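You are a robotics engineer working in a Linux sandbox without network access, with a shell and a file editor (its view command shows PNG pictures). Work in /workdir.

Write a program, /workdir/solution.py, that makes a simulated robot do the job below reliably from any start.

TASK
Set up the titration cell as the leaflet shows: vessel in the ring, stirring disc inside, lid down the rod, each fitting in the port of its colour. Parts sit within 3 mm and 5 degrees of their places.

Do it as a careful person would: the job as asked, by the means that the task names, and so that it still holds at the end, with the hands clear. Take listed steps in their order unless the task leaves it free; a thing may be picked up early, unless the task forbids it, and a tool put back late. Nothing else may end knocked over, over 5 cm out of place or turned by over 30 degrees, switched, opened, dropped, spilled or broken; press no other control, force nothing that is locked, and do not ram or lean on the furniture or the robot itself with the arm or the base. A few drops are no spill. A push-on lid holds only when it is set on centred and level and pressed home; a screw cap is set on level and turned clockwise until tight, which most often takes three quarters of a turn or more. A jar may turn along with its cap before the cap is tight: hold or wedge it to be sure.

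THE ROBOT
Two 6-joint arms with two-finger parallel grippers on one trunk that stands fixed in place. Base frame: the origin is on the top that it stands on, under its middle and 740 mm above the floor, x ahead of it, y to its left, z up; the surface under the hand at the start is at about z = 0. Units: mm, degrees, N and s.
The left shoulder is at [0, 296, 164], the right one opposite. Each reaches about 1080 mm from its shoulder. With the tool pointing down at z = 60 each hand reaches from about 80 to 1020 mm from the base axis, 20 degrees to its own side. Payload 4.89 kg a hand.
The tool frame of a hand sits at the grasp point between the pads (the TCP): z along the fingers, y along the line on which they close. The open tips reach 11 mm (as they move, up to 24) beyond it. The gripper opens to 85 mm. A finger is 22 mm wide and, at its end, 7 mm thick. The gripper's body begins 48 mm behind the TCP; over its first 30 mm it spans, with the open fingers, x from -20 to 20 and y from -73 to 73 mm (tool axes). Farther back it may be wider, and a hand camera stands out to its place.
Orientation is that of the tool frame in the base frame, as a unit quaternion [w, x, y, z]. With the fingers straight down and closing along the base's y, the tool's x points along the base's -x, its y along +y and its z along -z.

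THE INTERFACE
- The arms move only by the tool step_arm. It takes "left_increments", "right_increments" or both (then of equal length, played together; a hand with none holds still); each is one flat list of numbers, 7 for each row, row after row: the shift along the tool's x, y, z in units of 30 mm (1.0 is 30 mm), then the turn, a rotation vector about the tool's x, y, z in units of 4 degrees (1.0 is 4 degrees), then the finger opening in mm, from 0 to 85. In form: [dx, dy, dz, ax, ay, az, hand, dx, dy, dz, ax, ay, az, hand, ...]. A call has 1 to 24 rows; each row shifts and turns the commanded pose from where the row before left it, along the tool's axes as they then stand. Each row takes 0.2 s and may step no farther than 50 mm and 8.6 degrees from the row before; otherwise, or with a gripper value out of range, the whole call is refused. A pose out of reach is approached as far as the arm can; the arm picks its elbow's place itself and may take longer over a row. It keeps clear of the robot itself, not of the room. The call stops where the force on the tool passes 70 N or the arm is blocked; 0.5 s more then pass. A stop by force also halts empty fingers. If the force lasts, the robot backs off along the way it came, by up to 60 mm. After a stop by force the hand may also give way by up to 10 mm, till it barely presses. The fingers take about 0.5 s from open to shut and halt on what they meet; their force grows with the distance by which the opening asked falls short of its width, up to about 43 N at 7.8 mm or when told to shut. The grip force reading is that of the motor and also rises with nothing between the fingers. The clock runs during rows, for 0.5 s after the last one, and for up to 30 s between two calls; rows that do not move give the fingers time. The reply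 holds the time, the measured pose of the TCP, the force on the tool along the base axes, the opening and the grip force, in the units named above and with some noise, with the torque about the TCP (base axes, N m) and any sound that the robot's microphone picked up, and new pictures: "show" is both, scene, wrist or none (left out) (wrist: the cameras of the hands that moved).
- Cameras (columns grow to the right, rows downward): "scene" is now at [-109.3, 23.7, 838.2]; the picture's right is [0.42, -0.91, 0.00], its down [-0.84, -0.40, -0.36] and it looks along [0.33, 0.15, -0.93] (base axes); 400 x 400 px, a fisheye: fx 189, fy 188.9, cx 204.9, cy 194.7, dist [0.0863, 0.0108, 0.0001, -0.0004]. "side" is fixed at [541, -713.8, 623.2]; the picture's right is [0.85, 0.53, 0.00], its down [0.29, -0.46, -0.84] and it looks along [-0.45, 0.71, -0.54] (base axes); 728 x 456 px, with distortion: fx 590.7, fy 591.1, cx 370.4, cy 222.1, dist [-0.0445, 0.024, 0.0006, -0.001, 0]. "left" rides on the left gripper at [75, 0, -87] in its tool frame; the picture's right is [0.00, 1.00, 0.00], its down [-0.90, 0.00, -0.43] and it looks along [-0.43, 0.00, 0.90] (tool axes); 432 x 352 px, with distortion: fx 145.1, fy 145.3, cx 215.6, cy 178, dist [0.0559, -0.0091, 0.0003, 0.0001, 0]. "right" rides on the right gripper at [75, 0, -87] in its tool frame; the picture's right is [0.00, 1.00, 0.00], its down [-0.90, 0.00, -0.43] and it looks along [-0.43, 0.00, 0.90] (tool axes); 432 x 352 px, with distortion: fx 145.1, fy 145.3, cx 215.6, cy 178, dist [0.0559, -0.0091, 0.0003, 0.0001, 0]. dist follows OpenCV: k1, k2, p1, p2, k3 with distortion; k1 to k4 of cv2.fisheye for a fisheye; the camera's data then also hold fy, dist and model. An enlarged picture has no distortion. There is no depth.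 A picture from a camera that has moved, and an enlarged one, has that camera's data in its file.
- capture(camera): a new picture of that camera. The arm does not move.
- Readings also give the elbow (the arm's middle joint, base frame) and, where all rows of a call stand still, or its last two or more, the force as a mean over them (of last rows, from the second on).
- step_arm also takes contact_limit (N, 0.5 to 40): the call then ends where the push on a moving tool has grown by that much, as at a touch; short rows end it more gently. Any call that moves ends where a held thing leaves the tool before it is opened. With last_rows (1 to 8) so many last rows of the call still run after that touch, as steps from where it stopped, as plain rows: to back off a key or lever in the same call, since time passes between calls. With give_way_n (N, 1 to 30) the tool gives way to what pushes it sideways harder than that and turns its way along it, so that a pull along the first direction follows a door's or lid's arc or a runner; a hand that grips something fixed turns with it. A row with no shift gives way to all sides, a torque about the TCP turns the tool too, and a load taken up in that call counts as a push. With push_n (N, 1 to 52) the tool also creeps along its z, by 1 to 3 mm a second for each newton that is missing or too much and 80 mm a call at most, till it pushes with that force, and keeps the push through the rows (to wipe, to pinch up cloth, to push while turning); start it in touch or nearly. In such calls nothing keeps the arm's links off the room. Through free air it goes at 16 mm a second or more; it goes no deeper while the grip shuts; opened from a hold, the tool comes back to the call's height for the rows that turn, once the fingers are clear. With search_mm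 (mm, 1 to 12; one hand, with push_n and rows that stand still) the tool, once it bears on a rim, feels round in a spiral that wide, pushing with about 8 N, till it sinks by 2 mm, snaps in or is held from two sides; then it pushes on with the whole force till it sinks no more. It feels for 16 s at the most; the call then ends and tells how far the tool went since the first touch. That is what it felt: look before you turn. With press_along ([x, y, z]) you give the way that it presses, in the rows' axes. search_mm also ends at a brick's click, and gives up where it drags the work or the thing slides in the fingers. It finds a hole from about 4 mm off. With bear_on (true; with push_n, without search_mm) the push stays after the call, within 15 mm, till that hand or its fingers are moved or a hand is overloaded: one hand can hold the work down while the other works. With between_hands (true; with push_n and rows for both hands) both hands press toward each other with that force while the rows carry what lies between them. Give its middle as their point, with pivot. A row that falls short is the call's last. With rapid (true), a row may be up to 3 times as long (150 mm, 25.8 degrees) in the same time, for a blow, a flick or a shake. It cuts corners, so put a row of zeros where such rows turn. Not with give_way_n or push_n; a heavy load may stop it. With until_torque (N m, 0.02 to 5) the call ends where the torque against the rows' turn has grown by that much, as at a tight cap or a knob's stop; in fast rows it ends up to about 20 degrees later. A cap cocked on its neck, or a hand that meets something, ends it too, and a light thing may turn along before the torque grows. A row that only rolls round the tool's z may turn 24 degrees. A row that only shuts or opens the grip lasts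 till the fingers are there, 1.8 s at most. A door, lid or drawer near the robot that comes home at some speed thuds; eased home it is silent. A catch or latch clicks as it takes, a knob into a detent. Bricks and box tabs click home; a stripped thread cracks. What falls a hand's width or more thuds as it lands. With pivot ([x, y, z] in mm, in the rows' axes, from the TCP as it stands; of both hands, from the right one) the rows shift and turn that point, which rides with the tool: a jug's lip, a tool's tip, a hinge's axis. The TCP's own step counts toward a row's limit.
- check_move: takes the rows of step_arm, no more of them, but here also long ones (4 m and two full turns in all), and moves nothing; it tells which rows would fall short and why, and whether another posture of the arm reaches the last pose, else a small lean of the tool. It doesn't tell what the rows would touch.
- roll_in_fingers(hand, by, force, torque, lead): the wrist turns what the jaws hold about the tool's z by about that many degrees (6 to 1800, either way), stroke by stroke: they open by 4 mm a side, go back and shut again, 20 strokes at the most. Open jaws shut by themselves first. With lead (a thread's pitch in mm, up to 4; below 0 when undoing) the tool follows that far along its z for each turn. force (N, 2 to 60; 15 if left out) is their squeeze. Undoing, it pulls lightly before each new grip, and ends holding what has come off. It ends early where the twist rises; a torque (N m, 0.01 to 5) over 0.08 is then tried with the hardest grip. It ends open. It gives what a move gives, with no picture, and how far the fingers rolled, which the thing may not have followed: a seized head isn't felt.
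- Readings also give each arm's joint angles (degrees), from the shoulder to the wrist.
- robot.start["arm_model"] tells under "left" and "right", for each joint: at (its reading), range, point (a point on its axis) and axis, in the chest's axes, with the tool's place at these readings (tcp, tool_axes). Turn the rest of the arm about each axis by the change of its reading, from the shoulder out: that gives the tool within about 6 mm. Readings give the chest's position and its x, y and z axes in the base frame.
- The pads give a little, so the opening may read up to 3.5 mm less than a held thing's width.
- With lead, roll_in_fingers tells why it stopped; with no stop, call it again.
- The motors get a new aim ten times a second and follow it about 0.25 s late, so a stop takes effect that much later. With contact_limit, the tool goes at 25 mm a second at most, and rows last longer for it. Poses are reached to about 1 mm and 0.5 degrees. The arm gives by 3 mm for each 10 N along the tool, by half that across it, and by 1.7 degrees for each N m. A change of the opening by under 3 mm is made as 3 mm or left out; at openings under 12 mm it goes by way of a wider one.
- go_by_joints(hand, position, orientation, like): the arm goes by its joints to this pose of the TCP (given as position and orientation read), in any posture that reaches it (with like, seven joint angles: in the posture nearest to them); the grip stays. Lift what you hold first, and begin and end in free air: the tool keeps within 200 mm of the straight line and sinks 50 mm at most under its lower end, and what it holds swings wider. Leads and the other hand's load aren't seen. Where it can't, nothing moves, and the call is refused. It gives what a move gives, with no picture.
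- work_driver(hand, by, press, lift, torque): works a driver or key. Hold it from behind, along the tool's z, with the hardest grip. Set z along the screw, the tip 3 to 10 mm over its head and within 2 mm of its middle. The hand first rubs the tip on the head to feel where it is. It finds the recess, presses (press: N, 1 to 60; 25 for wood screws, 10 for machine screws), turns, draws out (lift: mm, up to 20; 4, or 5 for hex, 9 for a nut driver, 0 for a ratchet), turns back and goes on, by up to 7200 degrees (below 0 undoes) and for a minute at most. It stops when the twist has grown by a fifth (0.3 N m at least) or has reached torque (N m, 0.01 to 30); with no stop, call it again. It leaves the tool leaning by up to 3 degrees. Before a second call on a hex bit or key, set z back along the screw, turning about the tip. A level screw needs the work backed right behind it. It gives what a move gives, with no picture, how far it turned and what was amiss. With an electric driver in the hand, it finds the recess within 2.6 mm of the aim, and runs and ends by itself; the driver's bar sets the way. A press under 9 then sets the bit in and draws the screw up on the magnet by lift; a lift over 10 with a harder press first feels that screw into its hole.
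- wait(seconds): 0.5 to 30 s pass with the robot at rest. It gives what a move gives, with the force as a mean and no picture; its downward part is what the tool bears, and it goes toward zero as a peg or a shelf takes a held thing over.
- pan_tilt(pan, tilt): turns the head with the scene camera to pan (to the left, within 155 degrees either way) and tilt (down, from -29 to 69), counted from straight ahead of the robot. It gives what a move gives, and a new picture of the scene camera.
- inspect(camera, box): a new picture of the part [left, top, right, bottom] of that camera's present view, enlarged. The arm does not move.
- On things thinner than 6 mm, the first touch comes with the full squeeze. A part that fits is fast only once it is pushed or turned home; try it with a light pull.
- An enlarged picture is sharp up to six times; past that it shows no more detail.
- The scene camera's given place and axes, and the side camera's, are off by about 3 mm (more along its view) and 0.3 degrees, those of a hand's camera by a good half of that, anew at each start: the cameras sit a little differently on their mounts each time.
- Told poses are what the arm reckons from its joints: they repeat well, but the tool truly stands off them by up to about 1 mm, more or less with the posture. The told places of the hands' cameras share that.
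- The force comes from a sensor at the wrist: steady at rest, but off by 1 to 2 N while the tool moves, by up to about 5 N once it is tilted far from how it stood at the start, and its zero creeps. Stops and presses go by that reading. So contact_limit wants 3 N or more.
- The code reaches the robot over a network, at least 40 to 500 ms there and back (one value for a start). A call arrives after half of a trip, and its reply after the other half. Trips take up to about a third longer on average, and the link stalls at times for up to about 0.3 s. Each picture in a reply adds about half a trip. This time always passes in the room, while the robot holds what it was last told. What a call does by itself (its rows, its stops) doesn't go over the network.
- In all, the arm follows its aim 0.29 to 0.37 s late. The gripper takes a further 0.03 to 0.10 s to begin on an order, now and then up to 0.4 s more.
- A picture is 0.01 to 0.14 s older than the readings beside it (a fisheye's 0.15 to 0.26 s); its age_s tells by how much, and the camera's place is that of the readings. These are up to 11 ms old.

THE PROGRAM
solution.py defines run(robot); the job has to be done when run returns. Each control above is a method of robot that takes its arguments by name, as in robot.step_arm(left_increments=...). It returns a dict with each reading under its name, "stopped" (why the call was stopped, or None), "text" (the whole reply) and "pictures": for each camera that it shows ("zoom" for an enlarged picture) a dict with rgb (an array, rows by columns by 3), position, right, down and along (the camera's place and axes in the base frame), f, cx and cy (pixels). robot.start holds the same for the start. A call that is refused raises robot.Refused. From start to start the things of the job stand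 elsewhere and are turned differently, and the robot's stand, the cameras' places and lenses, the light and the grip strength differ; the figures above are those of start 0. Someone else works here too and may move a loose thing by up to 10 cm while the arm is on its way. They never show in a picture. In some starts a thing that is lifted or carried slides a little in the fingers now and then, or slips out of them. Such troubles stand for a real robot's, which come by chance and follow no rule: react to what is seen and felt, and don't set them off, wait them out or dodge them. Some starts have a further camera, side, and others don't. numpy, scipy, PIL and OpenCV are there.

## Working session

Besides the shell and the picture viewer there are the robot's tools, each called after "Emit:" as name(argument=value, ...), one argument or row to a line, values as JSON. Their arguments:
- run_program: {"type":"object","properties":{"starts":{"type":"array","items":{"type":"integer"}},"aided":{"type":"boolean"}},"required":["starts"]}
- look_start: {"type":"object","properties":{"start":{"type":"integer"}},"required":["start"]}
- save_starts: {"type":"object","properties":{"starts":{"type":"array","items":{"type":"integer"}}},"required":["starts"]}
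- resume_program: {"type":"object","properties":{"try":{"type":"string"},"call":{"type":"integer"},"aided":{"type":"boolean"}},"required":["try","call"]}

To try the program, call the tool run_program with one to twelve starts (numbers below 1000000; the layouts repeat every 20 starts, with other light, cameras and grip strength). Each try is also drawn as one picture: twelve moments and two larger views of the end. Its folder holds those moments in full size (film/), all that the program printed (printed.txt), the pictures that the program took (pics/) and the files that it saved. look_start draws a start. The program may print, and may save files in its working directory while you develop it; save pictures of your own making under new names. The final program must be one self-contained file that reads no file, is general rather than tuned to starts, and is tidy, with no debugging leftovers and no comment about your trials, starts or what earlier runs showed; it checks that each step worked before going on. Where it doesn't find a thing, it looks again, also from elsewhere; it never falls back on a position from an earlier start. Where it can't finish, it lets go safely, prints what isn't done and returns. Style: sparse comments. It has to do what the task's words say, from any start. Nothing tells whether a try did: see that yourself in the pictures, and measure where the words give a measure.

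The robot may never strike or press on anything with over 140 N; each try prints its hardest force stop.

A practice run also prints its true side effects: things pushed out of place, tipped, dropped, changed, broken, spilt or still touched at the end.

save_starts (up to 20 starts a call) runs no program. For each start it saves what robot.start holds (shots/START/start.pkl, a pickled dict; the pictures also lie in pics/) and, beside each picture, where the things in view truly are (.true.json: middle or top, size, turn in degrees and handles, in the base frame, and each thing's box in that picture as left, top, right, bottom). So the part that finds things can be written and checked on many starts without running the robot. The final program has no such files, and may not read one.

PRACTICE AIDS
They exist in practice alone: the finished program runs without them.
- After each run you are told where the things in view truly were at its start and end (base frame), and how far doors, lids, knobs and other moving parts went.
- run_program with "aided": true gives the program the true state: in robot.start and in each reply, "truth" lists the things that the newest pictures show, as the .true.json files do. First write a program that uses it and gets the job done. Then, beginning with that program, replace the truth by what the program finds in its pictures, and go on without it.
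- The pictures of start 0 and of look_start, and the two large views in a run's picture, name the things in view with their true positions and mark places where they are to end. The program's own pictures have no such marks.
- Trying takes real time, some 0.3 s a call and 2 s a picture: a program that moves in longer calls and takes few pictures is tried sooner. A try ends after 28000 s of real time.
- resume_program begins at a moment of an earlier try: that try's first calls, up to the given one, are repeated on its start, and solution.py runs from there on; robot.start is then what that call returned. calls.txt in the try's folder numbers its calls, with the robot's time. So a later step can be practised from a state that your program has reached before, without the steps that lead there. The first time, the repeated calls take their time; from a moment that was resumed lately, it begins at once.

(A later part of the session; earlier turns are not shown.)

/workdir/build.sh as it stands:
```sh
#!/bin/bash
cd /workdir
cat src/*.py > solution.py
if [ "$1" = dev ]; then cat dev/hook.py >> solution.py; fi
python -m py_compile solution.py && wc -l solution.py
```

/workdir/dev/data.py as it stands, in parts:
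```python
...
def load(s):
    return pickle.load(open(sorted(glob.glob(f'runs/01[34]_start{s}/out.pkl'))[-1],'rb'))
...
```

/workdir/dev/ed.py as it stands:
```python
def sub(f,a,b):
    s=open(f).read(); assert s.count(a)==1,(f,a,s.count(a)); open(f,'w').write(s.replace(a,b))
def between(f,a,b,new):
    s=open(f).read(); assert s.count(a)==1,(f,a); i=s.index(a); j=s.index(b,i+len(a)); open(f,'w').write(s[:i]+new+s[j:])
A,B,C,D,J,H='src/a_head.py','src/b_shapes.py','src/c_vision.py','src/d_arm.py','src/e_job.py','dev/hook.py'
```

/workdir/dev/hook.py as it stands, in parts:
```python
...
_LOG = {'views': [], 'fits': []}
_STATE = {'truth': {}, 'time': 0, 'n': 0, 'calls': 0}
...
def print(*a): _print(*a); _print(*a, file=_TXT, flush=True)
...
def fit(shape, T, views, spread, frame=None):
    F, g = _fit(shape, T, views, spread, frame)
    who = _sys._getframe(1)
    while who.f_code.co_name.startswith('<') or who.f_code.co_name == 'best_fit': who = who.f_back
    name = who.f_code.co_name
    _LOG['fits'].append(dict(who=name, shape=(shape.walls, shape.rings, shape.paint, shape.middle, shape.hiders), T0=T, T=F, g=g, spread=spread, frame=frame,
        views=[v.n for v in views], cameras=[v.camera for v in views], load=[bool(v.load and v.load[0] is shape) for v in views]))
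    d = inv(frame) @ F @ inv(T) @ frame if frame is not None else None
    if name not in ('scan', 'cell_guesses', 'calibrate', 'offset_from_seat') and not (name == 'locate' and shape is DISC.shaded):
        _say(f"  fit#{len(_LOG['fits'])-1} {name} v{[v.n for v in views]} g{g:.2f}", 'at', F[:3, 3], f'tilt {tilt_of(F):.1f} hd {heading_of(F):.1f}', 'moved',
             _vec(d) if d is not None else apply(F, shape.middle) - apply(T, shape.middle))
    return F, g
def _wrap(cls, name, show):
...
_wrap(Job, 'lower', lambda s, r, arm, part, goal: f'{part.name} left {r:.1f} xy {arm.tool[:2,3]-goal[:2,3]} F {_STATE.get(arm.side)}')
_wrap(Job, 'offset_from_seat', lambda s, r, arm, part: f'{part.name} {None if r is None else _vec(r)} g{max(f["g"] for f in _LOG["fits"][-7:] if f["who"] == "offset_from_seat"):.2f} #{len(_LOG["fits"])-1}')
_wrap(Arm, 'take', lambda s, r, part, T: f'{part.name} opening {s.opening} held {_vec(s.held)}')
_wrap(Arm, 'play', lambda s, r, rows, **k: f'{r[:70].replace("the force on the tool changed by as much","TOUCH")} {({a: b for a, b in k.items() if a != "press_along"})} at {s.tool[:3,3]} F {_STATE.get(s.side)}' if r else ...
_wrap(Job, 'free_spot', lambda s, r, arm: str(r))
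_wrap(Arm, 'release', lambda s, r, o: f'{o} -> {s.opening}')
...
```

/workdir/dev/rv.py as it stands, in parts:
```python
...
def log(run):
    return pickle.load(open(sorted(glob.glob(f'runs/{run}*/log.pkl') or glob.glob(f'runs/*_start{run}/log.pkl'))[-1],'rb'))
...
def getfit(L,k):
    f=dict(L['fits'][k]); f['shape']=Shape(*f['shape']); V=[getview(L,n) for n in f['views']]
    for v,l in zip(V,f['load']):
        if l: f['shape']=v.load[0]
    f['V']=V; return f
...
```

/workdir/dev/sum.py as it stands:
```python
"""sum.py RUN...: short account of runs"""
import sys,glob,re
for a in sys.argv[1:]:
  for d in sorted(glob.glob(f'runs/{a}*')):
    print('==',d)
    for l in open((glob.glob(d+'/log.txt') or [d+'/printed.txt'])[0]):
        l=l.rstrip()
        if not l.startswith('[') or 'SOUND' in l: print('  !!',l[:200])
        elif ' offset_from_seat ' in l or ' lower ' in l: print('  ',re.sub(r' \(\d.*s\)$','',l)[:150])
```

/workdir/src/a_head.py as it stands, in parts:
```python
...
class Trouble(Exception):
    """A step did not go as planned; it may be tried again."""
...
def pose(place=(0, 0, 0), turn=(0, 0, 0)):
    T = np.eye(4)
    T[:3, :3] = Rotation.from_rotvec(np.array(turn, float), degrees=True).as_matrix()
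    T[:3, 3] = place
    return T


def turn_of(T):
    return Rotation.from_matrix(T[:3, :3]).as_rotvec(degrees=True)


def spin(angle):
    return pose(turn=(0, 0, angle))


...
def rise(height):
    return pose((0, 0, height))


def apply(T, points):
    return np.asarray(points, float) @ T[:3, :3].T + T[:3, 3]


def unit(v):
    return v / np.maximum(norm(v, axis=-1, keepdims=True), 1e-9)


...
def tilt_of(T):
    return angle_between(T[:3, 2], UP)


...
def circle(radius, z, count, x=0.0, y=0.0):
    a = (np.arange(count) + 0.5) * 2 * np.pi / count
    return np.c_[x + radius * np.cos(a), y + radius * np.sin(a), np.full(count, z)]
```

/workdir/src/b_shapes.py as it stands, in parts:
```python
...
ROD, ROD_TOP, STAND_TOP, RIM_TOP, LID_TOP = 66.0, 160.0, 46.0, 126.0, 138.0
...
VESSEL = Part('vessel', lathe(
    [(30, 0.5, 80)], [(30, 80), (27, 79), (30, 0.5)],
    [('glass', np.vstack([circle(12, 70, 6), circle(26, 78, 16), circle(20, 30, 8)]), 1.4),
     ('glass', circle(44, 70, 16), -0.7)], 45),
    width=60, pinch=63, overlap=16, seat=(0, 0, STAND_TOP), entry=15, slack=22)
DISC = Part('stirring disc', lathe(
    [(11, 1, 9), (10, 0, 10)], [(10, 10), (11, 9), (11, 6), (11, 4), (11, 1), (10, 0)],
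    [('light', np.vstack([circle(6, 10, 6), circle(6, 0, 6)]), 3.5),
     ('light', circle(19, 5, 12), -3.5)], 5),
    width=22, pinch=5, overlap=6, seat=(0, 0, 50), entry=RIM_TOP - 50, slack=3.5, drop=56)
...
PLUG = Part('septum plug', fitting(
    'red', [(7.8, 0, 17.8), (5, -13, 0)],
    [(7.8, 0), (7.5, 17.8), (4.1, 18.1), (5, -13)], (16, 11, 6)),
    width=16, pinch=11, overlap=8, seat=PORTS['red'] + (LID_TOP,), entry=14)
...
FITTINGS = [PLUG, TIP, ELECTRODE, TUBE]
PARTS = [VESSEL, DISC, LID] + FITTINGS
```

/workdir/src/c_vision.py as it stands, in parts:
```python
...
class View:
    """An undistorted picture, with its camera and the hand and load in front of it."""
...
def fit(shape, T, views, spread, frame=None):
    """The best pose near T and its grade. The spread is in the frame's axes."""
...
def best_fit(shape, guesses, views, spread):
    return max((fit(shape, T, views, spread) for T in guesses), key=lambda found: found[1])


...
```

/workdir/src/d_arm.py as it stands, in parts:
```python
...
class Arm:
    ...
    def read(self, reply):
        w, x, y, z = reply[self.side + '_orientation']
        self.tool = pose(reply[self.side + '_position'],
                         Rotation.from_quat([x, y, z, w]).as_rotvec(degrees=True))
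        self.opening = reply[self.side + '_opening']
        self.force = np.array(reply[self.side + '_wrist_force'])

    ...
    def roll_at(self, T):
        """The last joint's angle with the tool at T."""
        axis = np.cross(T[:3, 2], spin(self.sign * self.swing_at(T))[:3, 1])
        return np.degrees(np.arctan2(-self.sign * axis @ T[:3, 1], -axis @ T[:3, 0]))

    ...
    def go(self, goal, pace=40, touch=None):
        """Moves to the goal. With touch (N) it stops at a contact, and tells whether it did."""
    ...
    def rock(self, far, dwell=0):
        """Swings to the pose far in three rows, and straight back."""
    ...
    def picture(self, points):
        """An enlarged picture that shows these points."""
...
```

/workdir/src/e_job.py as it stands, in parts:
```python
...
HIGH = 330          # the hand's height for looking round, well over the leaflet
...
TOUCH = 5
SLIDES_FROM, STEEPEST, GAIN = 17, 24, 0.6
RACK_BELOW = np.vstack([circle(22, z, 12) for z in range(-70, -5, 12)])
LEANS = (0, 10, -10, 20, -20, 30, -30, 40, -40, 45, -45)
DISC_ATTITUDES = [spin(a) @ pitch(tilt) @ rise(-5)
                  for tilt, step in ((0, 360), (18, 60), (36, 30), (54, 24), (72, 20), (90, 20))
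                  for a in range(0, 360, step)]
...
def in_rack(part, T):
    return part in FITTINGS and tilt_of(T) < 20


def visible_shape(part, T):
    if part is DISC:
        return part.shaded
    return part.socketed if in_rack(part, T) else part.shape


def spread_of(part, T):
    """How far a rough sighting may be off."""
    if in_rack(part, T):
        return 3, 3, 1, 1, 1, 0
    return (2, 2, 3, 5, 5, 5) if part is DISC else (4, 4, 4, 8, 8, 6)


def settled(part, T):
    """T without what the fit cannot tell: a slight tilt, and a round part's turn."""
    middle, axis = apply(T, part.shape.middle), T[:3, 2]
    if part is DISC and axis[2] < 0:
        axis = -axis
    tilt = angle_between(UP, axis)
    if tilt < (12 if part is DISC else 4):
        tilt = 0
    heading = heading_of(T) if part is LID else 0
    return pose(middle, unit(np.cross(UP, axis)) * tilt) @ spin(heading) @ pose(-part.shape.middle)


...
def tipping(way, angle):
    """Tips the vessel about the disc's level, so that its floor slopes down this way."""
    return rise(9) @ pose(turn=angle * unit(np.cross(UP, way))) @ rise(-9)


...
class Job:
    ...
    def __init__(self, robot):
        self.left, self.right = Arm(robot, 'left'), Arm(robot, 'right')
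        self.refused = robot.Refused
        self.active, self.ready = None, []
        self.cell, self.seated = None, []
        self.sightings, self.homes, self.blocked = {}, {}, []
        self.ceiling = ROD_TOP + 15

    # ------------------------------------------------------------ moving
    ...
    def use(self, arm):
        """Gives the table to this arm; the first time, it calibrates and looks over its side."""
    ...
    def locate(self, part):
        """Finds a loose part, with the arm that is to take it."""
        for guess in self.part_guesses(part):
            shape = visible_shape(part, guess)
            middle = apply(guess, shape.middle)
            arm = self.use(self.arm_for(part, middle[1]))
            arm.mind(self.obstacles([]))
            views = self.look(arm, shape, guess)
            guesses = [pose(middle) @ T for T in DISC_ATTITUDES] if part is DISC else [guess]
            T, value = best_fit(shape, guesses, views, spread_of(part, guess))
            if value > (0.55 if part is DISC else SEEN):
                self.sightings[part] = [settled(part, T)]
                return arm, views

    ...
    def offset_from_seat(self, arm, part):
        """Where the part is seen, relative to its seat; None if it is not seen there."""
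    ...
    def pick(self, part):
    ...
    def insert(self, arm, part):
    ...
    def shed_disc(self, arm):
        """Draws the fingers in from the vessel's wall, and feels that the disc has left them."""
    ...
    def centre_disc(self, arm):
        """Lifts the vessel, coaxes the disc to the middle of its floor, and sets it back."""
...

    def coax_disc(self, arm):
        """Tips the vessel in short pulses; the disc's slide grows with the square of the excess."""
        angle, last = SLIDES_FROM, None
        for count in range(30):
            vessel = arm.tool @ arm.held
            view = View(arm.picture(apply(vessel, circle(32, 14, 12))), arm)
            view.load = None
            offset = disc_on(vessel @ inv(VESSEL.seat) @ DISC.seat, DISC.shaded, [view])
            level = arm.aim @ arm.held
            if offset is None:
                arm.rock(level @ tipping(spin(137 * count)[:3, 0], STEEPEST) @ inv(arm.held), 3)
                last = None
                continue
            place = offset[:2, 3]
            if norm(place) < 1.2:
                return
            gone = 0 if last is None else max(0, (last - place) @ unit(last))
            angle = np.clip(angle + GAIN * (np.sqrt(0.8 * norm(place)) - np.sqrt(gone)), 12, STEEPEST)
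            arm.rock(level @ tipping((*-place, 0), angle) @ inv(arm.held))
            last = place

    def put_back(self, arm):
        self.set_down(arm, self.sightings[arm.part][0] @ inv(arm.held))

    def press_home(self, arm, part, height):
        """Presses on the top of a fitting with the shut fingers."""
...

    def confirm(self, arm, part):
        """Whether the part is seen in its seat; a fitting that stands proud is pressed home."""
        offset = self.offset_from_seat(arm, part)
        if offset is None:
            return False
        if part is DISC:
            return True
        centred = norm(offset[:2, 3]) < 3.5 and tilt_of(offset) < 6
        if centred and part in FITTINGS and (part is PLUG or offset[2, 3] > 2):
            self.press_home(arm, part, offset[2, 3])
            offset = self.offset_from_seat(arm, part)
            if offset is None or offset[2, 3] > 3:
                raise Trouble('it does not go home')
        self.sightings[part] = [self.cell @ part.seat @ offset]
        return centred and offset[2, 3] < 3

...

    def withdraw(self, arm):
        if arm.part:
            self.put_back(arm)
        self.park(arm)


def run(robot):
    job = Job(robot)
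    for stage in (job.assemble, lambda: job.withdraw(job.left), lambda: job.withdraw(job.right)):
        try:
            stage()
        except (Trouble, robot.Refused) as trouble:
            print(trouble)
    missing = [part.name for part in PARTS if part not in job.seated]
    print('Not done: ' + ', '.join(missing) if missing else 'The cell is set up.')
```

```bash
cd /workdir && cat > /tmp/e.py <<'E'
exec(open('dev/ed.py').read())
sub(J,'''SLIDES_FROM, STEEPEST, GAIN = 17, 24, 0.6
''','''STEEPEST = 24       # the most that the vessel is tipped
''')
between(J,'''    def coax_disc(self, arm):''','''    def put_back''','''    def coax_disc(self, arm):
        """Tips the vessel in short pulses, each steeper or flatter as the last one's slide tells."""
        level, angle, last = arm.aim @ arm.held, 15, None
        for count in range(30):
            vessel = arm.tool @ arm.held
            view = View(arm.picture(apply(vessel, circle(32, 14, 12))), arm)
            view.load = None
            offset = disc_on(vessel @ inv(VESSEL.seat) @ DISC.seat, DISC.shaded, [view])
            if offset is None:
                # Standing on its edge, it topples when it is made to run against the wall.
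                arm.rock(level @ tipping(spin(137 * count)[:3, 0], STEEPEST) @ inv(arm.held), 3)
                last = None
                continue
            place = offset[:2, 3]
            if norm(place) < 1:
                return
            slide = 2 if last is None else np.clip((last - place) @ unit(last), 0, 5)
            angle = np.clip(angle + min(0.85 * norm(place), 3) - slide, 10, STEEPEST)
            arm.rock(level @ tipping((*-place, 0), angle) @ inv(arm.held))
            last = place

''')
between(J,'''    def confirm(self, arm, part):''','''    def withdraw''','''    def confirm(self, arm, part, offset):
        """Whether the part is in its seat; a fitting that stands proud is pressed home."""
        centred = norm(offset[:2, 3]) < 3.5 and tilt_of(offset) < 6
        if centred and part in FITTINGS and (part is PLUG or offset[2, 3] > 2):
            self.press_home(arm, part, offset[2, 3])
            offset = self.offset_from_seat(arm, part)
            if offset is None or offset[2, 3] > 3:
                raise Trouble('it does not go home')
        self.sightings[part] = [self.cell @ part.seat @ offset]
        return centred and offset[2, 3] < 3

    def settle_disc(self, arm, offset):
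        """The disc falls the last of its way and may bounce aside; then it is brought back."""
        if offset is None or norm(offset[:2, 3]) > 2.2:
            self.coaxings += 1
            if self.coaxings <= 3:
                return self.centre_disc(arm)
            self.faults.append('centring the stirring disc')
        self.seated.append(DISC)

    def advance(self, arm, part):
        """Does whichever stage is due for this part."""
        if arm.part:
            return self.insert(arm, part)
        offset = self.offset_from_seat(arm, part) if part in self.homes else None
        if part is DISC and (offset is not None or self.disc_inside):
            self.settle_disc(arm, offset)
        elif offset is not None and self.confirm(arm, part, offset):
            self.seated.append(part)
        else:
            self.disc_inside = False
            self.pick(part)

    def assemble(self):
        for arm in (self.left, self.right):
            arm.go(rise(max(0, HIGH - arm.aim[2, 3])) @ arm.aim)
        self.use(self.left)
        stages = dict.fromkeys(PARTS, 0)
        while len(self.seated) < len(PARTS) and max(stages.values()) < 20:
            part = PARTS[len(self.seated)]
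            stages[part] += 1
            try:
                self.advance(self.active, part)
            except (Trouble, self.refused) as trouble:
                print(f'{part.name}: {trouble}')

''')
sub(J,'''        if part is DISC:
            self.shed_disc(arm)
''','''        if part is DISC:
            self.shed_disc(arm)
            self.disc_inside = True
''')
sub(J,'''        self.ceiling = ROD_TOP + 15
''','''        self.disc_inside, self.coaxings, self.faults = False, 0, []
        self.ceiling = ROD_TOP + 15
''')
sub(J,'''    missing = [part.name for part in PARTS if part not in job.seated]
''','''    missing = job.faults + [part.name for part in PARTS if part not in job.seated]
''')
sub(H,'''_wrap(Job, 'free_spot',''','''_wrap(Job, 'plan_tipping', lambda s, r, arm: f'lift {r[1]} roll {arm.roll_at(r[0]):.0f} dir {r[0][:3,2]}')
_wrap(Arm, 'rock', lambda s, r, far, dwell=0: f'{norm(turn_of(inv(s.aim) @ far)):.1f} dwell {dwell} from {_STATE.get("disc")}')
_disc_on = disc_on
def disc_on(*a):
    o = _disc_on(*a); _STATE['disc'] = (None if o is None else o[:3, 3], round(max(f['g'] for f in _LOG['fits'][-7:]), 2), len(_LOG['views']) - 1); return o
_wrap(Job, 'coax_disc', lambda s, r, arm: f'{_STATE.get("disc")}')
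_wrap(Job, 'free_spot',''')
sub(H,"'calibrate', 'offset_from_seat')","'calibrate', 'offset_from_seat', 'disc_on', '_disc_on')")
sub(H,'''if f["who"] == "offset_from_seat")''','''if f["who"] in ("offset_from_seat", "disc_on"))''')
E
python /tmp/e.py; cat > /tmp/t.py <<'E'
exec(open('dev/rv.py').read().split("if __name__")[0])
import glob
for d in sorted(glob.glob('runs/0[23]*/log.pkl')):
    run=d.split('/')[1]
    if run<'027': continue
    L=pickle.load(open(d,'rb')); groups={}
    for k,f in enumerate(L['fits']):
        if f['who']=='locate' and len(f['shape'][1])==6 and f['shape'][0][0][2]==11: groups.setdefault(tuple(f['views']),[]).append(k)
    for vs,ks in groups.items():
        b=max(ks,key=lambda k:L['fits'][k]['g']); f=getfit(L,b)
        if f['g']<0.5: continue
        mid=apply(f['T'],DISC.shape.middle)
        T,g=fit(DISC.shaded,pose(mid)@rise(-5),f['V'],(2,2,3,0,0,0))
        print(run,vs,'best %.2f tilt %.0f'%(f['g'],min(tilt_of(f['T']),180-tilt_of(f['T']))),mid,'flat %.2f'%g,T[:3,3])
E
python /tmp/t.py
```

```text
027_start0 (21, 22) best 0.53 tilt 85 [234.21 328.7   22.49] flat 0.32 [232.66 326.64  11.05]
027_start0 (27, 28) best 0.51 tilt 85 [234.   328.53  22.82] flat 0.31 [232.62 326.34  11.59]
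027_start0 (53, 54) best 0.61 tilt 85 [232.74 327.63  11.95] flat 0.36 [232.37 326.06   1.57]
027_start0 (56, 57) best 0.64 tilt 86 [232.59 327.87  11.82] flat 0.32 [232.15 325.91   3.49]
027_start0 (65, 66) best 0.53 tilt 84 [233.65 328.53  23.32] flat 0.32 [232.59 326.09  11.74]
027_start0 (95, 96) best 0.63 tilt 86 [232.7  327.81  12.15] flat 0.31 [232.25 326.05   2.37]
027_start0 (98, 99) best 0.53 tilt 85 [233.68 328.52  23.11] flat 0.32 [232.58 326.3    9.12]
027_start0 (104, 105) best 0.58 tilt 86 [232.82 327.62  12.26] flat 0.38 [232.26 325.91   2.4 ]
027_start0 (110, 111) best 0.59 tilt 85 [232.58 327.81  12.25] flat 0.34 [232.23 326.27   1.17]
027_start0 (134, 135) best 0.60 tilt 86 [232.7  327.77  11.74] flat 0.34 [232.3  325.71   3.48]
027_start0 (143, 144) best 0.52 tilt 84 [234.   328.63  22.46] flat 0.33 [232.61 326.62   9.29]
027_start0 (151, 152) best 0.50 tilt 84 [233.95 328.58  21.43] flat 0.30 [232.43 326.49   8.08]
027_start0 (173, 174) best 0.56 tilt 85 [232.66 327.67  11.86] flat 0.37 [232.22 326.11   1.42]
027_start0 (179, 180) best 0.61 tilt 86 [232.64 327.6   12.36] flat 0.36 [232.14 326.42   0.82]
027_start0 (182, 183) best 0.60 tilt 86 [232.38 327.83  12.27] flat 0.38 [232.14 326.18   2.5 ]
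027_start0 (185, 186) best 0.53 tilt 84 [233.73 328.49  22.24] flat 0.33 [232.37 326.75   9.45]
027_start0 (191, 192) best 0.56 tilt 90 [232.69 328.26  11.65] flat 0.37 [232.31 326.08   1.32]
027_start0 (221, 222) best 0.64 tilt 86 [232.68 327.85  11.29] flat 0.31 [232.25 325.9    3.16]
027_start0 (224, 225) best 0.63 tilt 85 [232.58 327.74  11.82] flat 0.33 [232.26 326.03   2.86]
027_start0 (233, 234) best 0.63 tilt 86 [232.61 327.79  12.07] flat 0.41 [232.32 326.2    1.22]
027_start0 (242, 243) best 0.55 tilt 84 [232.51 327.66  13.87] flat 0.37 [232.03 326.21   2.25]
027_start0 (272, 273) best 0.64 tilt 86 [232.62 327.77  12.01] flat 0.36 [232.18 326.04   2.26]
027_start0 (281, 282) best 0.54 tilt 84 [233.82 328.49  22.67] flat 0.38 [232.3  325.89   3.76]
027_start0 (317, 318) best 0.61 tilt 86 [232.67 327.8   11.07] flat 0.37 [232.41 326.14   1.19]
027_start11 (21, 22) best 0.88 tilt 36 [188.75 326.8    8.6 ] flat 0.75 [188.9  327.71   6.7 ]
027_start11 (27, 28) best 0.95 tilt 7 [263.3  279.82  14.15] flat 0.93 [263.07 279.75   8.56]
027_start14 (21, 22) best 0.93 tilt 0 [194.71 288.1   13.91] flat 0.93 [194.7  288.09   9.14]
027_start14 (27, 28) best 0.92 tilt 7 [209.35 292.2   14.92] flat 0.94 [209.18 291.97   9.4 ]
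027_start14 (33, 34) best 0.91 tilt 4 [268.22 329.79  14.34] flat 0.91 [268.14 329.87   9.31]
027_start14 (39, 40) best 0.93 tilt 5 [267.23 330.26  14.62] flat 0.92 [267.02 330.21   9.31]
027_start14 (45, 46) best 0.92 tilt 3 [268.91 330.9   13.55] flat 0.92 [268.83 330.98   8.49]
027_start14 (51, 52) best 0.91 tilt 4 [268.77 330.13  15.3 ] flat 0.90 [268.69 330.24  10.65]
027_start14 (57, 58) best 0.93 tilt 3 [269.72 331.08  14.58] flat 0.92 [269.6  331.07   9.57]
027_start14 (63, 64) best 0.93 tilt 2 [267.52 330.16  14.9 ] flat 0.92 [267.43 330.15   9.51]
030_start0 (21, 22) best 0.68 tilt 90 [232.7  328.39  11.14] flat 0.36 [232.47 325.96   2.05]
030_start0 (29, 30) best 0.95 tilt 6 [282.05 268.41  15.56] flat 0.93 [281.91 268.59   9.69]
030_start11 (21, 22) best 0.89 tilt 36 [188.49 327.29   7.9 ] flat 0.76 [188.63 328.3    5.42]
030_start11 (29, 30) best 0.94 tilt 9 [249.09 227.72  13.76] flat 0.93 [248.78 227.54   7.69]
030_start14 (21, 22) best 0.93 tilt 1 [194.43 288.02  14.23] flat 0.93 [194.43 288.04   9.31]
030_start14 (29, 30) best 0.93 tilt 6 [256.97 238.82  14.51] flat 0.93 [256.81 239.05   8.74]
031_start42 (21, 22) best 0.94 tilt 7 [280.84 253.62  14.98] flat 0.92 [280.57 253.81   9.01]
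031_start43 (21, 22) best 0.95 tilt 11 [284.52 250.15  15.59] flat 0.93 [284.23 250.36   9.82]
031_start47 (21, 22) best 0.93 tilt 12 [239.68 232.24  14.43] flat 0.91 [239.27 232.12   8.59]
031_start47 (29, 30) best 0.92 tilt 9 [245.6  209.24  14.4 ] flat 0.90 [245.29 209.15   8.69]
031_start48 (21, 22) best 0.94 tilt 3 [276.52 426.78  13.89] flat 0.94 [276.51 426.82   9.21]
031_start55 (21, 22) best 0.95 tilt 4 [271.64 406.29  14.3 ] flat 0.94 [271.61 406.12   8.9 ]
031_start56 (21, 22) best 0.91 tilt 4 [235.2  211.7   14.34] flat 0.89 [235.09 211.89   8.89]
031_start57 (21, 22) best 0.87 tilt 16 [289.51 182.29  14.7 ] flat 0.85 [289.21 183.09   9.66]
031_start58 (29, 30) best 0.95 tilt 7 [311.98 311.29  15.26] flat 0.95 [311.8  311.41  10.32]
```

```bash
cd /workdir && cat > /tmp/e.py <<'E'
exec(open('dev/ed.py').read())
sub(J,'''def spread_of(part, T):
    """How far a rough sighting may be off."""
    if in_rack(part, T):
        return 3, 3, 1, 1, 1, 0
    return (2, 2, 3, 5, 5, 5) if part is DISC else (4, 4, 4, 8, 8, 6)
''','''def spread_of(part, T):
    """How far a rough sighting may be off."""
    return (3, 3, 1, 1, 1, 0) if in_rack(part, T) else (4, 4, 4, 8, 8, 6)


def fit_disc(middle, views):
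    """Tries every attitude; a tilt has to fit clearly better than lying flat."""
    shape = DISC.shaded
    guesses = [pose(middle) @ T for T in DISC_ATTITUDES]
    T, value = best_fit(shape, guesses, views, (2, 2, 3, 5, 5, 5))
    flat = fit(shape, pose(apply(T, shape.middle) - shape.middle), views, (2, 2, 3, 0, 0, 0))
    return flat if flat[1] > value - 0.05 else (T, value)
''')
sub(J,'''            guesses = [pose(middle) @ T for T in DISC_ATTITUDES] if part is DISC else [guess]
            T, value = best_fit(shape, guesses, views, spread_of(part, guess))
''','''            if part is DISC:
                T, value = fit_disc(middle, views)
            else:
                T, value = fit(shape, guess, views, spread_of(part, guess))
''')
sub(J,"if tilt < (12 if part is DISC else 4):","if tilt < 4:")
sub(J,"LEANS = (0, 10, -10, 20,","LEANS = (0, 5, -5, 10, -10, 20,")
sub(H,"'disc_on', '_disc_on')","'disc_on', '_disc_on', 'fit_disc')")
sub('dev/sum.py',"' offset_from_seat ' in l or ' lower ' in l","any(w in l for w in (' offset_from_seat ',' lower ',' coax_disc ',' plan_tipping '))")
E
python /tmp/e.py; awk 'length>100 {print FILENAME":"FNR": "$0}' src/*.py; ./build.sh dev
```

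```text
src/e_job.py:557:         """Tips the vessel in short pulses, each steeper or flatter as the last one's slide tells."""
1500 solution.py
```

Emit:
run_program(
  starts=[48,55,43,42],
  aided=true,
)

```text
start 48: the program ran to its end; ended at 626 s after 384 calls; force stops 0; side effects: none; picture: runs/039_start48/film.png
truly, at the start (base frame, mm): titration stand middle [335.0, 46.0, 80.0], turned -177.0 degrees; titration vessel middle [341.0, 409.0, 48.0], turned -105.0 degrees; stirring disc middle [277.0, 427.0, 13.0], turned -105.0 degrees; cell lid middle [337.0, 274.0, 22.0], turned 39.0 degrees; septum plug middle [317.0, -181.0, 76.0], turned -76.0 degrees; dosing tip middle [296.0, -99.0, 61.0], turned -76.0 degrees; platinum electrode middle [327.0, -221.0, 69.0], turned -76.0 degrees; drying tube middle [307.0, -140.0, 102.0], turned -76.0 degrees; titration cell leaflet middle [558.0, 166.0, 133.0], turned -97.0 degrees; fitting holder middle [308.0, -161.0, 37.0], turned -76.0 degrees; lens wipe box middle [640.0, -410.0, 35.0], turned -97.0 degrees; label tape roll middle [640.0, 590.0, 10.0], turned -90.0 degrees
truly, at the end (base frame, mm): titration stand middle [335.0, 46.0, 80.0], turned -177.0 degrees; titration vessel middle [334.0, 60.0, 86.0], turned -178.0 degrees; stirring disc middle [334.0, 63.0, 55.0], turned 169.0 degrees; cell lid middle [335.0, 39.0, 133.0], turned -177.0 degrees; septum plug middle [346.0, 74.0, 140.0], turned -102.0 degrees; dosing tip middle [321.0, 72.0, 125.0], turned -175.0 degrees; platinum electrode middle [347.0, 49.0, 133.0], turned 2.0 degrees; drying tube middle [322.0, 47.0, 166.0], turned -103.0 degrees; titration cell leaflet middle [558.0, 166.0, 133.0],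 turned -97.0 degrees; lens wipe box middle [640.0, -410.0, 35.0], turned -97.0 degrees
The cell is set up.
views 126 cpu 40

start 55: the program ran to its end; ended at 590 s after 398 calls; force stops 0; side effects: none; picture: runs/039_start55/film.png
truly, at the start (base frame, mm): titration stand middle [342.0, 77.0, 80.0], turned 66.0 degrees; titration vessel middle [344.0, 412.0, 48.0], turned -33.0 degrees; stirring disc middle [272.0, 406.0, 13.0], turned -100.0 degrees; cell lid middle [371.0, 309.0, 22.0], turned -97.0 degrees; septum plug middle [349.0, -149.0, 76.0], turned -56.0 degrees; dosing tip middle [302.0, -80.0, 61.0], turned -56.0 degrees; platinum electrode middle [372.0, -184.0, 69.0], turned -56.0 degrees; drying tube middle [326.0, -115.0, 102.0], turned -56.0 degrees; label tape roll middle [640.0, 590.0, 10.0], turned -90.0 degrees; titration cell leaflet middle [593.0, 28.0, 133.0], turned -87.0 degrees; fitting holder middle [334.0, -134.0, 37.0], turned -56.0 degrees; lens wipe box middle [640.0, -410.0, 35.0], turned -97.0 degrees
truly, at the end (base frame, mm): titration stand middle [398.0, 129.0, 80.0], turned 65.0 degrees; titration vessel middle [411.0, 124.0, 86.0], turned -81.0 degrees; stirring disc middle [409.0, 124.0, 55.0], turned -140.0 degrees; cell lid middle [391.0, 133.0, 133.0], turned 65.0 degrees; septum plug middle [417.0, 107.0, 140.0], turned 33.0 degrees; dosing tip middle [427.0, 130.0, 125.0], turned -63.0 degrees; platinum electrode middle [393.0, 118.0, 133.0], turned -66.0 degrees; drying tube middle [404.0, 141.0, 166.0], turned -22.0 degrees; lens wipe box middle [640.0, -410.0, 35.0], turned -97.0 degrees
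stirring disc: it does not go into its seat
The cell is set up.
views 123 cpu 41

start 43: the program ran to its end; ended at 519 s after 302 calls; force stops 0; side effects: none; picture: runs/039_start43/film.png
truly, at the start (base frame, mm): titration stand middle [353.0, -49.0, 80.0], turned -113.0 degrees; titration vessel middle [376.0, 301.0, 46.0], turned -47.0 degrees; stirring disc middle [283.0, 251.0, 13.0], turned -92.0 degrees; cell lid middle [325.0, 118.0, 22.0], turned -80.0 degrees; septum plug middle [311.0, -348.0, 76.0], turned -115.0 degrees; dosing tip middle [347.0, -272.0, 61.0], turned -115.0 degrees; platinum electrode middle [293.0, -386.0, 69.0], turned -115.0 degrees; drying tube middle [329.0, -310.0, 102.0], turned -115.0 degrees; titration cell leaflet middle [590.0, -25.0, 133.0], turned -94.0 degrees; lens wipe box middle [640.0, -560.0, 35.0], turned -97.0 degrees; fitting holder middle [317.0, -327.0, 37.0], turned -115.0 degrees
truly, at the end (base frame, mm): titration stand middle [353.0, -49.0, 80.0], turned -113.0 degrees; titration vessel middle [341.0, -43.0, 86.0], turned -101.0 degrees; stirring disc middle [341.0, -43.0, 55.0], turned -109.0 degrees; cell lid middle [360.0, -52.0, 133.0], turned -113.0 degrees; septum plug middle [334.0, -27.0, 140.0], turned -124.0 degrees; dosing tip middle [324.0, -50.0, 125.0], turned -78.0 degrees; platinum electrode middle [357.0, -37.0, 133.0], turned -93.0 degrees; drying tube middle [347.0, -60.0, 166.0], turned -49.0 degrees
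The cell is set up.
views 91 cpu 31

start 42: the program ran to its end; ended at 474 s after 306 calls; force stops 0; side effects: none; picture: runs/039_start42/film.png
truly, at the start (base frame, mm): titration stand middle [343.0, -50.0, 80.0], turned 19.0 degrees; titration vessel middle [361.0, 283.0, 48.0], turned -113.0 degrees; stirring disc middle [280.0, 253.0, 13.0], turned 61.0 degrees; cell lid middle [293.0, 121.0, 22.0], turned -115.0 degrees; septum plug middle [308.0, -312.0, 76.0], turned -104.0 degrees; dosing tip middle [329.0, -231.0, 61.0], turned -104.0 degrees; platinum electrode middle [298.0, -353.0, 69.0], turned -104.0 degrees; drying tube middle [319.0, -272.0, 102.0], turned -104.0 degrees; titration cell leaflet middle [583.0, 35.0, 133.0], turned -89.0 degrees; lens wipe box middle [640.0, -560.0, 35.0], turned -97.0 degrees; fitting holder middle [310.0, -291.0, 37.0], turned -104.0 degrees; cell parts holder middle [298.0, 203.0, 4.0], turned -100.0 degrees
truly, at the end (base frame, mm): titration stand middle [343.0, -50.0, 80.0], turned 20.0 degrees; titration vessel middle [348.0, -63.0, 86.0], turned -160.0 degrees; stirring disc middle [348.0, -63.0, 55.0], turned 31.0 degrees; cell lid middle [340.0, -43.0, 133.0], turned 21.0 degrees; septum plug middle [341.0, -79.0, 140.0], turned -108.0 degrees; dosing tip middle [364.0, -70.0, 125.0], turned -128.0 degrees; platinum electrode middle [332.0, -55.0, 133.0], turned 28.0 degrees; drying tube middle [355.0, -47.0, 166.0], turned -81.0 degrees
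The cell is set up.
views 91 cpu 33
```

```bash
cd /workdir && wc -l src/*.py && python dev/sum.py 039; ls runs | tail -20
```

```text
   78 src/a_head.py
  169 src/b_shapes.py
  286 src/c_vision.py
  220 src/d_arm.py
  653 src/e_job.py
 1406 total
== runs/039_start42
   [ 55    86] lower vessel left 1.1 xy [ 0.2 -1.1] F [-0.3, -0.3, 0.6]
   [ 62    94] offset_from_seat vessel [ 0.  -0.1 -0.1  0.  -0.  -0. ] g0.84 #38
   [ 89   140] lower stirring disc left 0.2 xy [ 0.4 -0.4] F [-0.1, -0.3, 0.2]
   [ 97   149] offset_from_seat stirring disc [ 0.7 -0.1  0.5 -0.   0.   0. ] g0.86 #128
   [124   190] lower lid left -0.2 xy [-0.1 -0.3] F [0.4, -0.3, 0.1]
   [131   198] offset_from_seat lid [ 0.1 -0.7  0.3 -0.2  0.  -0.6] g0.91 #141
   [178   266] lower septum plug left 7.1 xy [0.6 0.6] F [0.5, 2.2, 3.0]
   [181   286] lower septum plug left 4.4 xy [ 0.6 -0.1] F [-0.1, -0.2, 1.3]
   [187   292] offset_from_seat septum plug [ 0.4  0.1  5.7 -0.4  1.8 -0. ] g0.88 #172
   [198   306] offset_from_seat septum plug [ 0.4  0.3  0.9 -0.4  0.4  0. ] g0.88 #175
   [226   348] lower dosing tip left 0.3 xy [ 0.9 -0. ] F [-0.4, 0.0, 1.2]
   [233   355] offset_from_seat dosing tip [-0.2 -0.8  0.  -1.5  0.1  0. ] g0.80 #190
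   [261   398] lower platinum electrode left 0.2 xy [0.3 0.2] F [0.0, 0.2, 1.0]
   [268   406] offset_from_seat platinum electrode [ 0.5  0.   0.5  0.   0.3 -0. ] g0.81 #205
   [294   441] lower drying tube left 14.6 xy [0.7 0.1] F [-0.2, 0.1, 0.6]
   [297   462] lower drying tube left -0.0 xy [0.1 0.4] F [-0.3, -0.8, 0.9]
   [304   469] offset_from_seat drying tube [-0.1 -0.3  0.8 -0.   0.2  0. ] g0.73 #220
  !! The cell is set up.
  !! views 91 cpu 33
== runs/039_start43
   [ 55   103] lower vessel left -0.3 xy [ 0.3 -0.2] F [0.5, 0.8, 0.3]
   [ 62   112] offset_from_seat vessel [ 1.9  0.1  0.   0.4 -1.7  0. ] g0.85 #38
   [ 89   165] lower stirring disc left -0.3 xy [ 1. -0.] F [0.1, 0.7, -0.2]
   [ 97   175] offset_from_seat stirring disc [ 0.3  1.  -0.4  0.   0.   0. ] g0.81 #128
   [124   223] lower lid left 0.8 xy [0.1 0.2] F [0.4, 0.6, 0.2]
   [131   232] offset_from_seat lid [-0.5 -1.   0.7  0.1 -0.2 -0.6] g0.92 #141
   [178   315] lower septum plug left 4.3 xy [0.4 1.1] F [-0.7, -1.0, 3.4]
   [184   323] offset_from_seat septum plug [-0.4 -0.   3.9 -0.5  0.   0. ] g0.93 #174
   [196   341] offset_from_seat septum plug [-0.3 -0.1  0.2 -0.2 -0.2 -0. ] g0.96 #177
   [224   390] lower dosing tip left 0.5 xy [0.7 0.5] F [-0.7, -0.2, -0.1]
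   [231   400] offset_from_seat dosing tip [ 0.1  0.2 -0.2  0.7  0.4  0. ] g0.90 #192
   [259   451] lower platinum electrode left -0.6 xy [ 0.5 -0.1] F [-0.7, -0.1, 0.2]
   [266   460] offset_from_seat platinum electrode [-0.1  0.   0.2  0.1 -0.1 -0. ] g0.85 #207
   [293   504] lower drying tube left -0.1 xy [0.5 0.4] F [-0.6, 0.1, -0.3]
   [300   513] offset_from_seat drying tube [ 0.3  0.3  0.5  0.1  0.  -0. ] g0.80 #222
  !! The cell is set up.
  !! views 91 cpu 31
== runs/039_start48
   [ 54    95] lower vessel left -0.1 xy [-0.5  0.1] F [0.2, 0.3, 0.9]
   [ 61   104] offset_from_seat vessel [ 0.9  1.  -0.1  0.6 -0.3  0. ] g0.85 #38
   [ 88   154] lower stirring disc left -0.4 xy [ 0.2 -0.1] F [-0.1, 0.2, 0.5]
   [ 96   164] offset_from_seat stirring disc None g0.19 #128
   [ 97   164] plan_tipping lift 32 roll 68 dir [-0.3 -0.3 -0.9]
   [163   272] coax_disc (array([-0.3,  6.1, -0.2]), 0.72, 60)
   [166   276] lower vessel left 13.7 xy [-0.4 -0.1] F [-0.4, 0.0, 1.4]
   [169   289] lower vessel left 1.1 xy [-0.6 -0.3] F [-0.8, 0.5, 1.1]
   [176   298] offset_from_seat vessel [-0.6  0.1  0.2 -0.4  0.1  0. ] g0.84 #344
   [180   302] offset_from_seat stirring disc [-0.1 -2.2 -0.1 -0.   0.  -0. ] g0.87 #352
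   [207   349] lower lid left 0.4 xy [ 0.3 -0.4] F [0.1, -0.3, 1.1]
   [214   358] offset_from_seat lid [-0.2 -0.5  0.2 -0.  -0.3  0.5] g0.89 #367
   [261   435] lower septum plug left 4.8 xy [0.9 0.7] F [-1.1, -1.3, 5.4]
   [267   443] offset_from_seat septum plug [-0.2  0.2  5.8  0.6  0.5  0. ] g0.90 #404
   [278   458] offset_from_seat septum plug [-0.1 -0.1  0.3  0.3 -0.1 -0. ] g0.96 #407
   [306   505] lower dosing tip left 0.0 xy [-0.1  0.3] F [-0.3, 0.0, 0.6]
   [313   514] offset_from_seat dosing tip [-0.   0.2 -0.4  0.7  0.4 -0. ] g0.84 #422
   [341   561] lower platinum electrode left -0.2 xy [0.4 0.1] F [0.0, -0.4, 0.0]
   [348   570] offset_from_seat platinum electrode [-0.2 -0.1 -0.3  0.6  0.2 -0. ] g0.82 #437
   [375   611] lower drying tube left -0.1 xy [-0.1 -0.1] F [-0.6, -0.1, 0.2]
   [382   620] offset_from_seat drying tube [ 0.3  0.   0.6 -0.1 -0.  -0. ] g0.82 #452
  !! The cell is set up.
  !! views 126 cpu 40
== runs/039_start55
   [ 71   117] lower vessel left -0.1 xy [ 0.2 -0.4] F [-0.2, 0.1, 0.2]
   [ 78   125] offset_from_seat vessel [-3.4  0.3 -1.1  0.4  2.5  0. ] g0.76 #50
   [105   170] lower stirring disc left -0.2 xy [0.3 0.5] F [0.0, -0.3, 0.8]
   [113   178] offset_from_seat stirring disc [ 2.3 -0.5  0.5 -0.   0.   0. ] g0.89 #140
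   [114   178] plan_tipping lift 32 roll -1 dir [-0.4  0.2 -0.9]
   [125   197] coax_disc (array([-0.5,  0.2,  0.7]), 0.85, 41)
   [128   203] lower vessel left 6.2 xy [ 0.3 -0.5] F [-4.1, 1.2, 12.1]
   [131   213] lower vessel left 5.3 xy [0.3 0.5] F [-0.4, 0.1, 0.8]
  !! stirring disc: it does not go into its seat
   [145   231] lower vessel left 12.8 xy [-1.3 -0.2] F [-1.7, 0.8, 0.9]
   [148   238] lower vessel left 0.1 xy [0.4 0.1] F [-0.4, -0.5, 1.1]
   [155   245] offset_from_seat vessel [-1.1 -0.6 -1.7 -0.3  0.8  0. ] g0.77 #176
   [159   249] offset_from_seat stirring disc [-0.6 16.2  0.5  0.   0.   0. ] g0.52 #184
   [160   249] plan_tipping lift 32 roll -1 dir [-0.4  0.2 -0.9]
   [177   276] coax_disc (array([-0.1,  0.7,  0.2]), 0.82, 57)
   [181   282] lower vessel left 0.1 xy [ 0.1 -0.2] F [-0.3, 0.5, 0.9]
   [188   291] offset_from_seat vessel [ 3.4 -0.5 -0.7 -0.3 -2.2 -0. ] g0.82 #232
   [192   294] offset_from_seat stirring disc [-0.3  1.4  0.5 -0.   0.   0. ] g0.87 #240
   [220   341] lower lid left 0.1 xy [-0.1  0.2] F [-0.9, 0.3, 0.2]
   [227   349] offset_from_seat lid [ 0.7  0.1  0.6 -0.1  0.  -0.2] g0.88 #255
   [274   418] lower septum plug left -0.4 xy [0.8 0.4] F [-0.3, -0.9, 7.2]
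   [280   425] offset_from_seat septum plug [ 0.3 -0.2  0.7  0.1  0.1  0. ] g0.85 #287
   [292   440] offset_from_seat septum plug [ 0.2 -0.3  0.4  0.   0.3 -0. ] g0.90 #290
   [320   482] lower dosing tip left -0.1 xy [0.2 0.1] F [-0.1, -0.4, 1.0]
   [327   490] offset_from_seat dosing tip [-0.3  0.2  0.3  0.3  0.8  0. ] g0.87 #305
   [355   533] lower platinum electrode left -0.8 xy [-0.2  0.4] F [0.3, -0.2, 0.8]
   [362   540] offset_from_seat platinum electrode [-0.1  0.5  0.2  0.2  0.3  0. ] g0.84 #320
   [389   577] lower drying tube left 0.5 xy [-0.2  0.8] F [0.0, -0.3, 1.2]
   [396   584] offset_from_seat drying tube [ 0.2  0.3  0.4 -0.1 -0.2 -0. ] g0.78 #335
  !! The cell is set up.
  !! views 123 cpu 41
030_start14
031_start42
031_start43
031_start47
031_start48
031_start55
031_start56
031_start57
031_start58
032_start43
033_start43
034_start43
035_start43
036_start43
037_start43
038_start43
039_start42
039_start43
039_start48
039_start55
```

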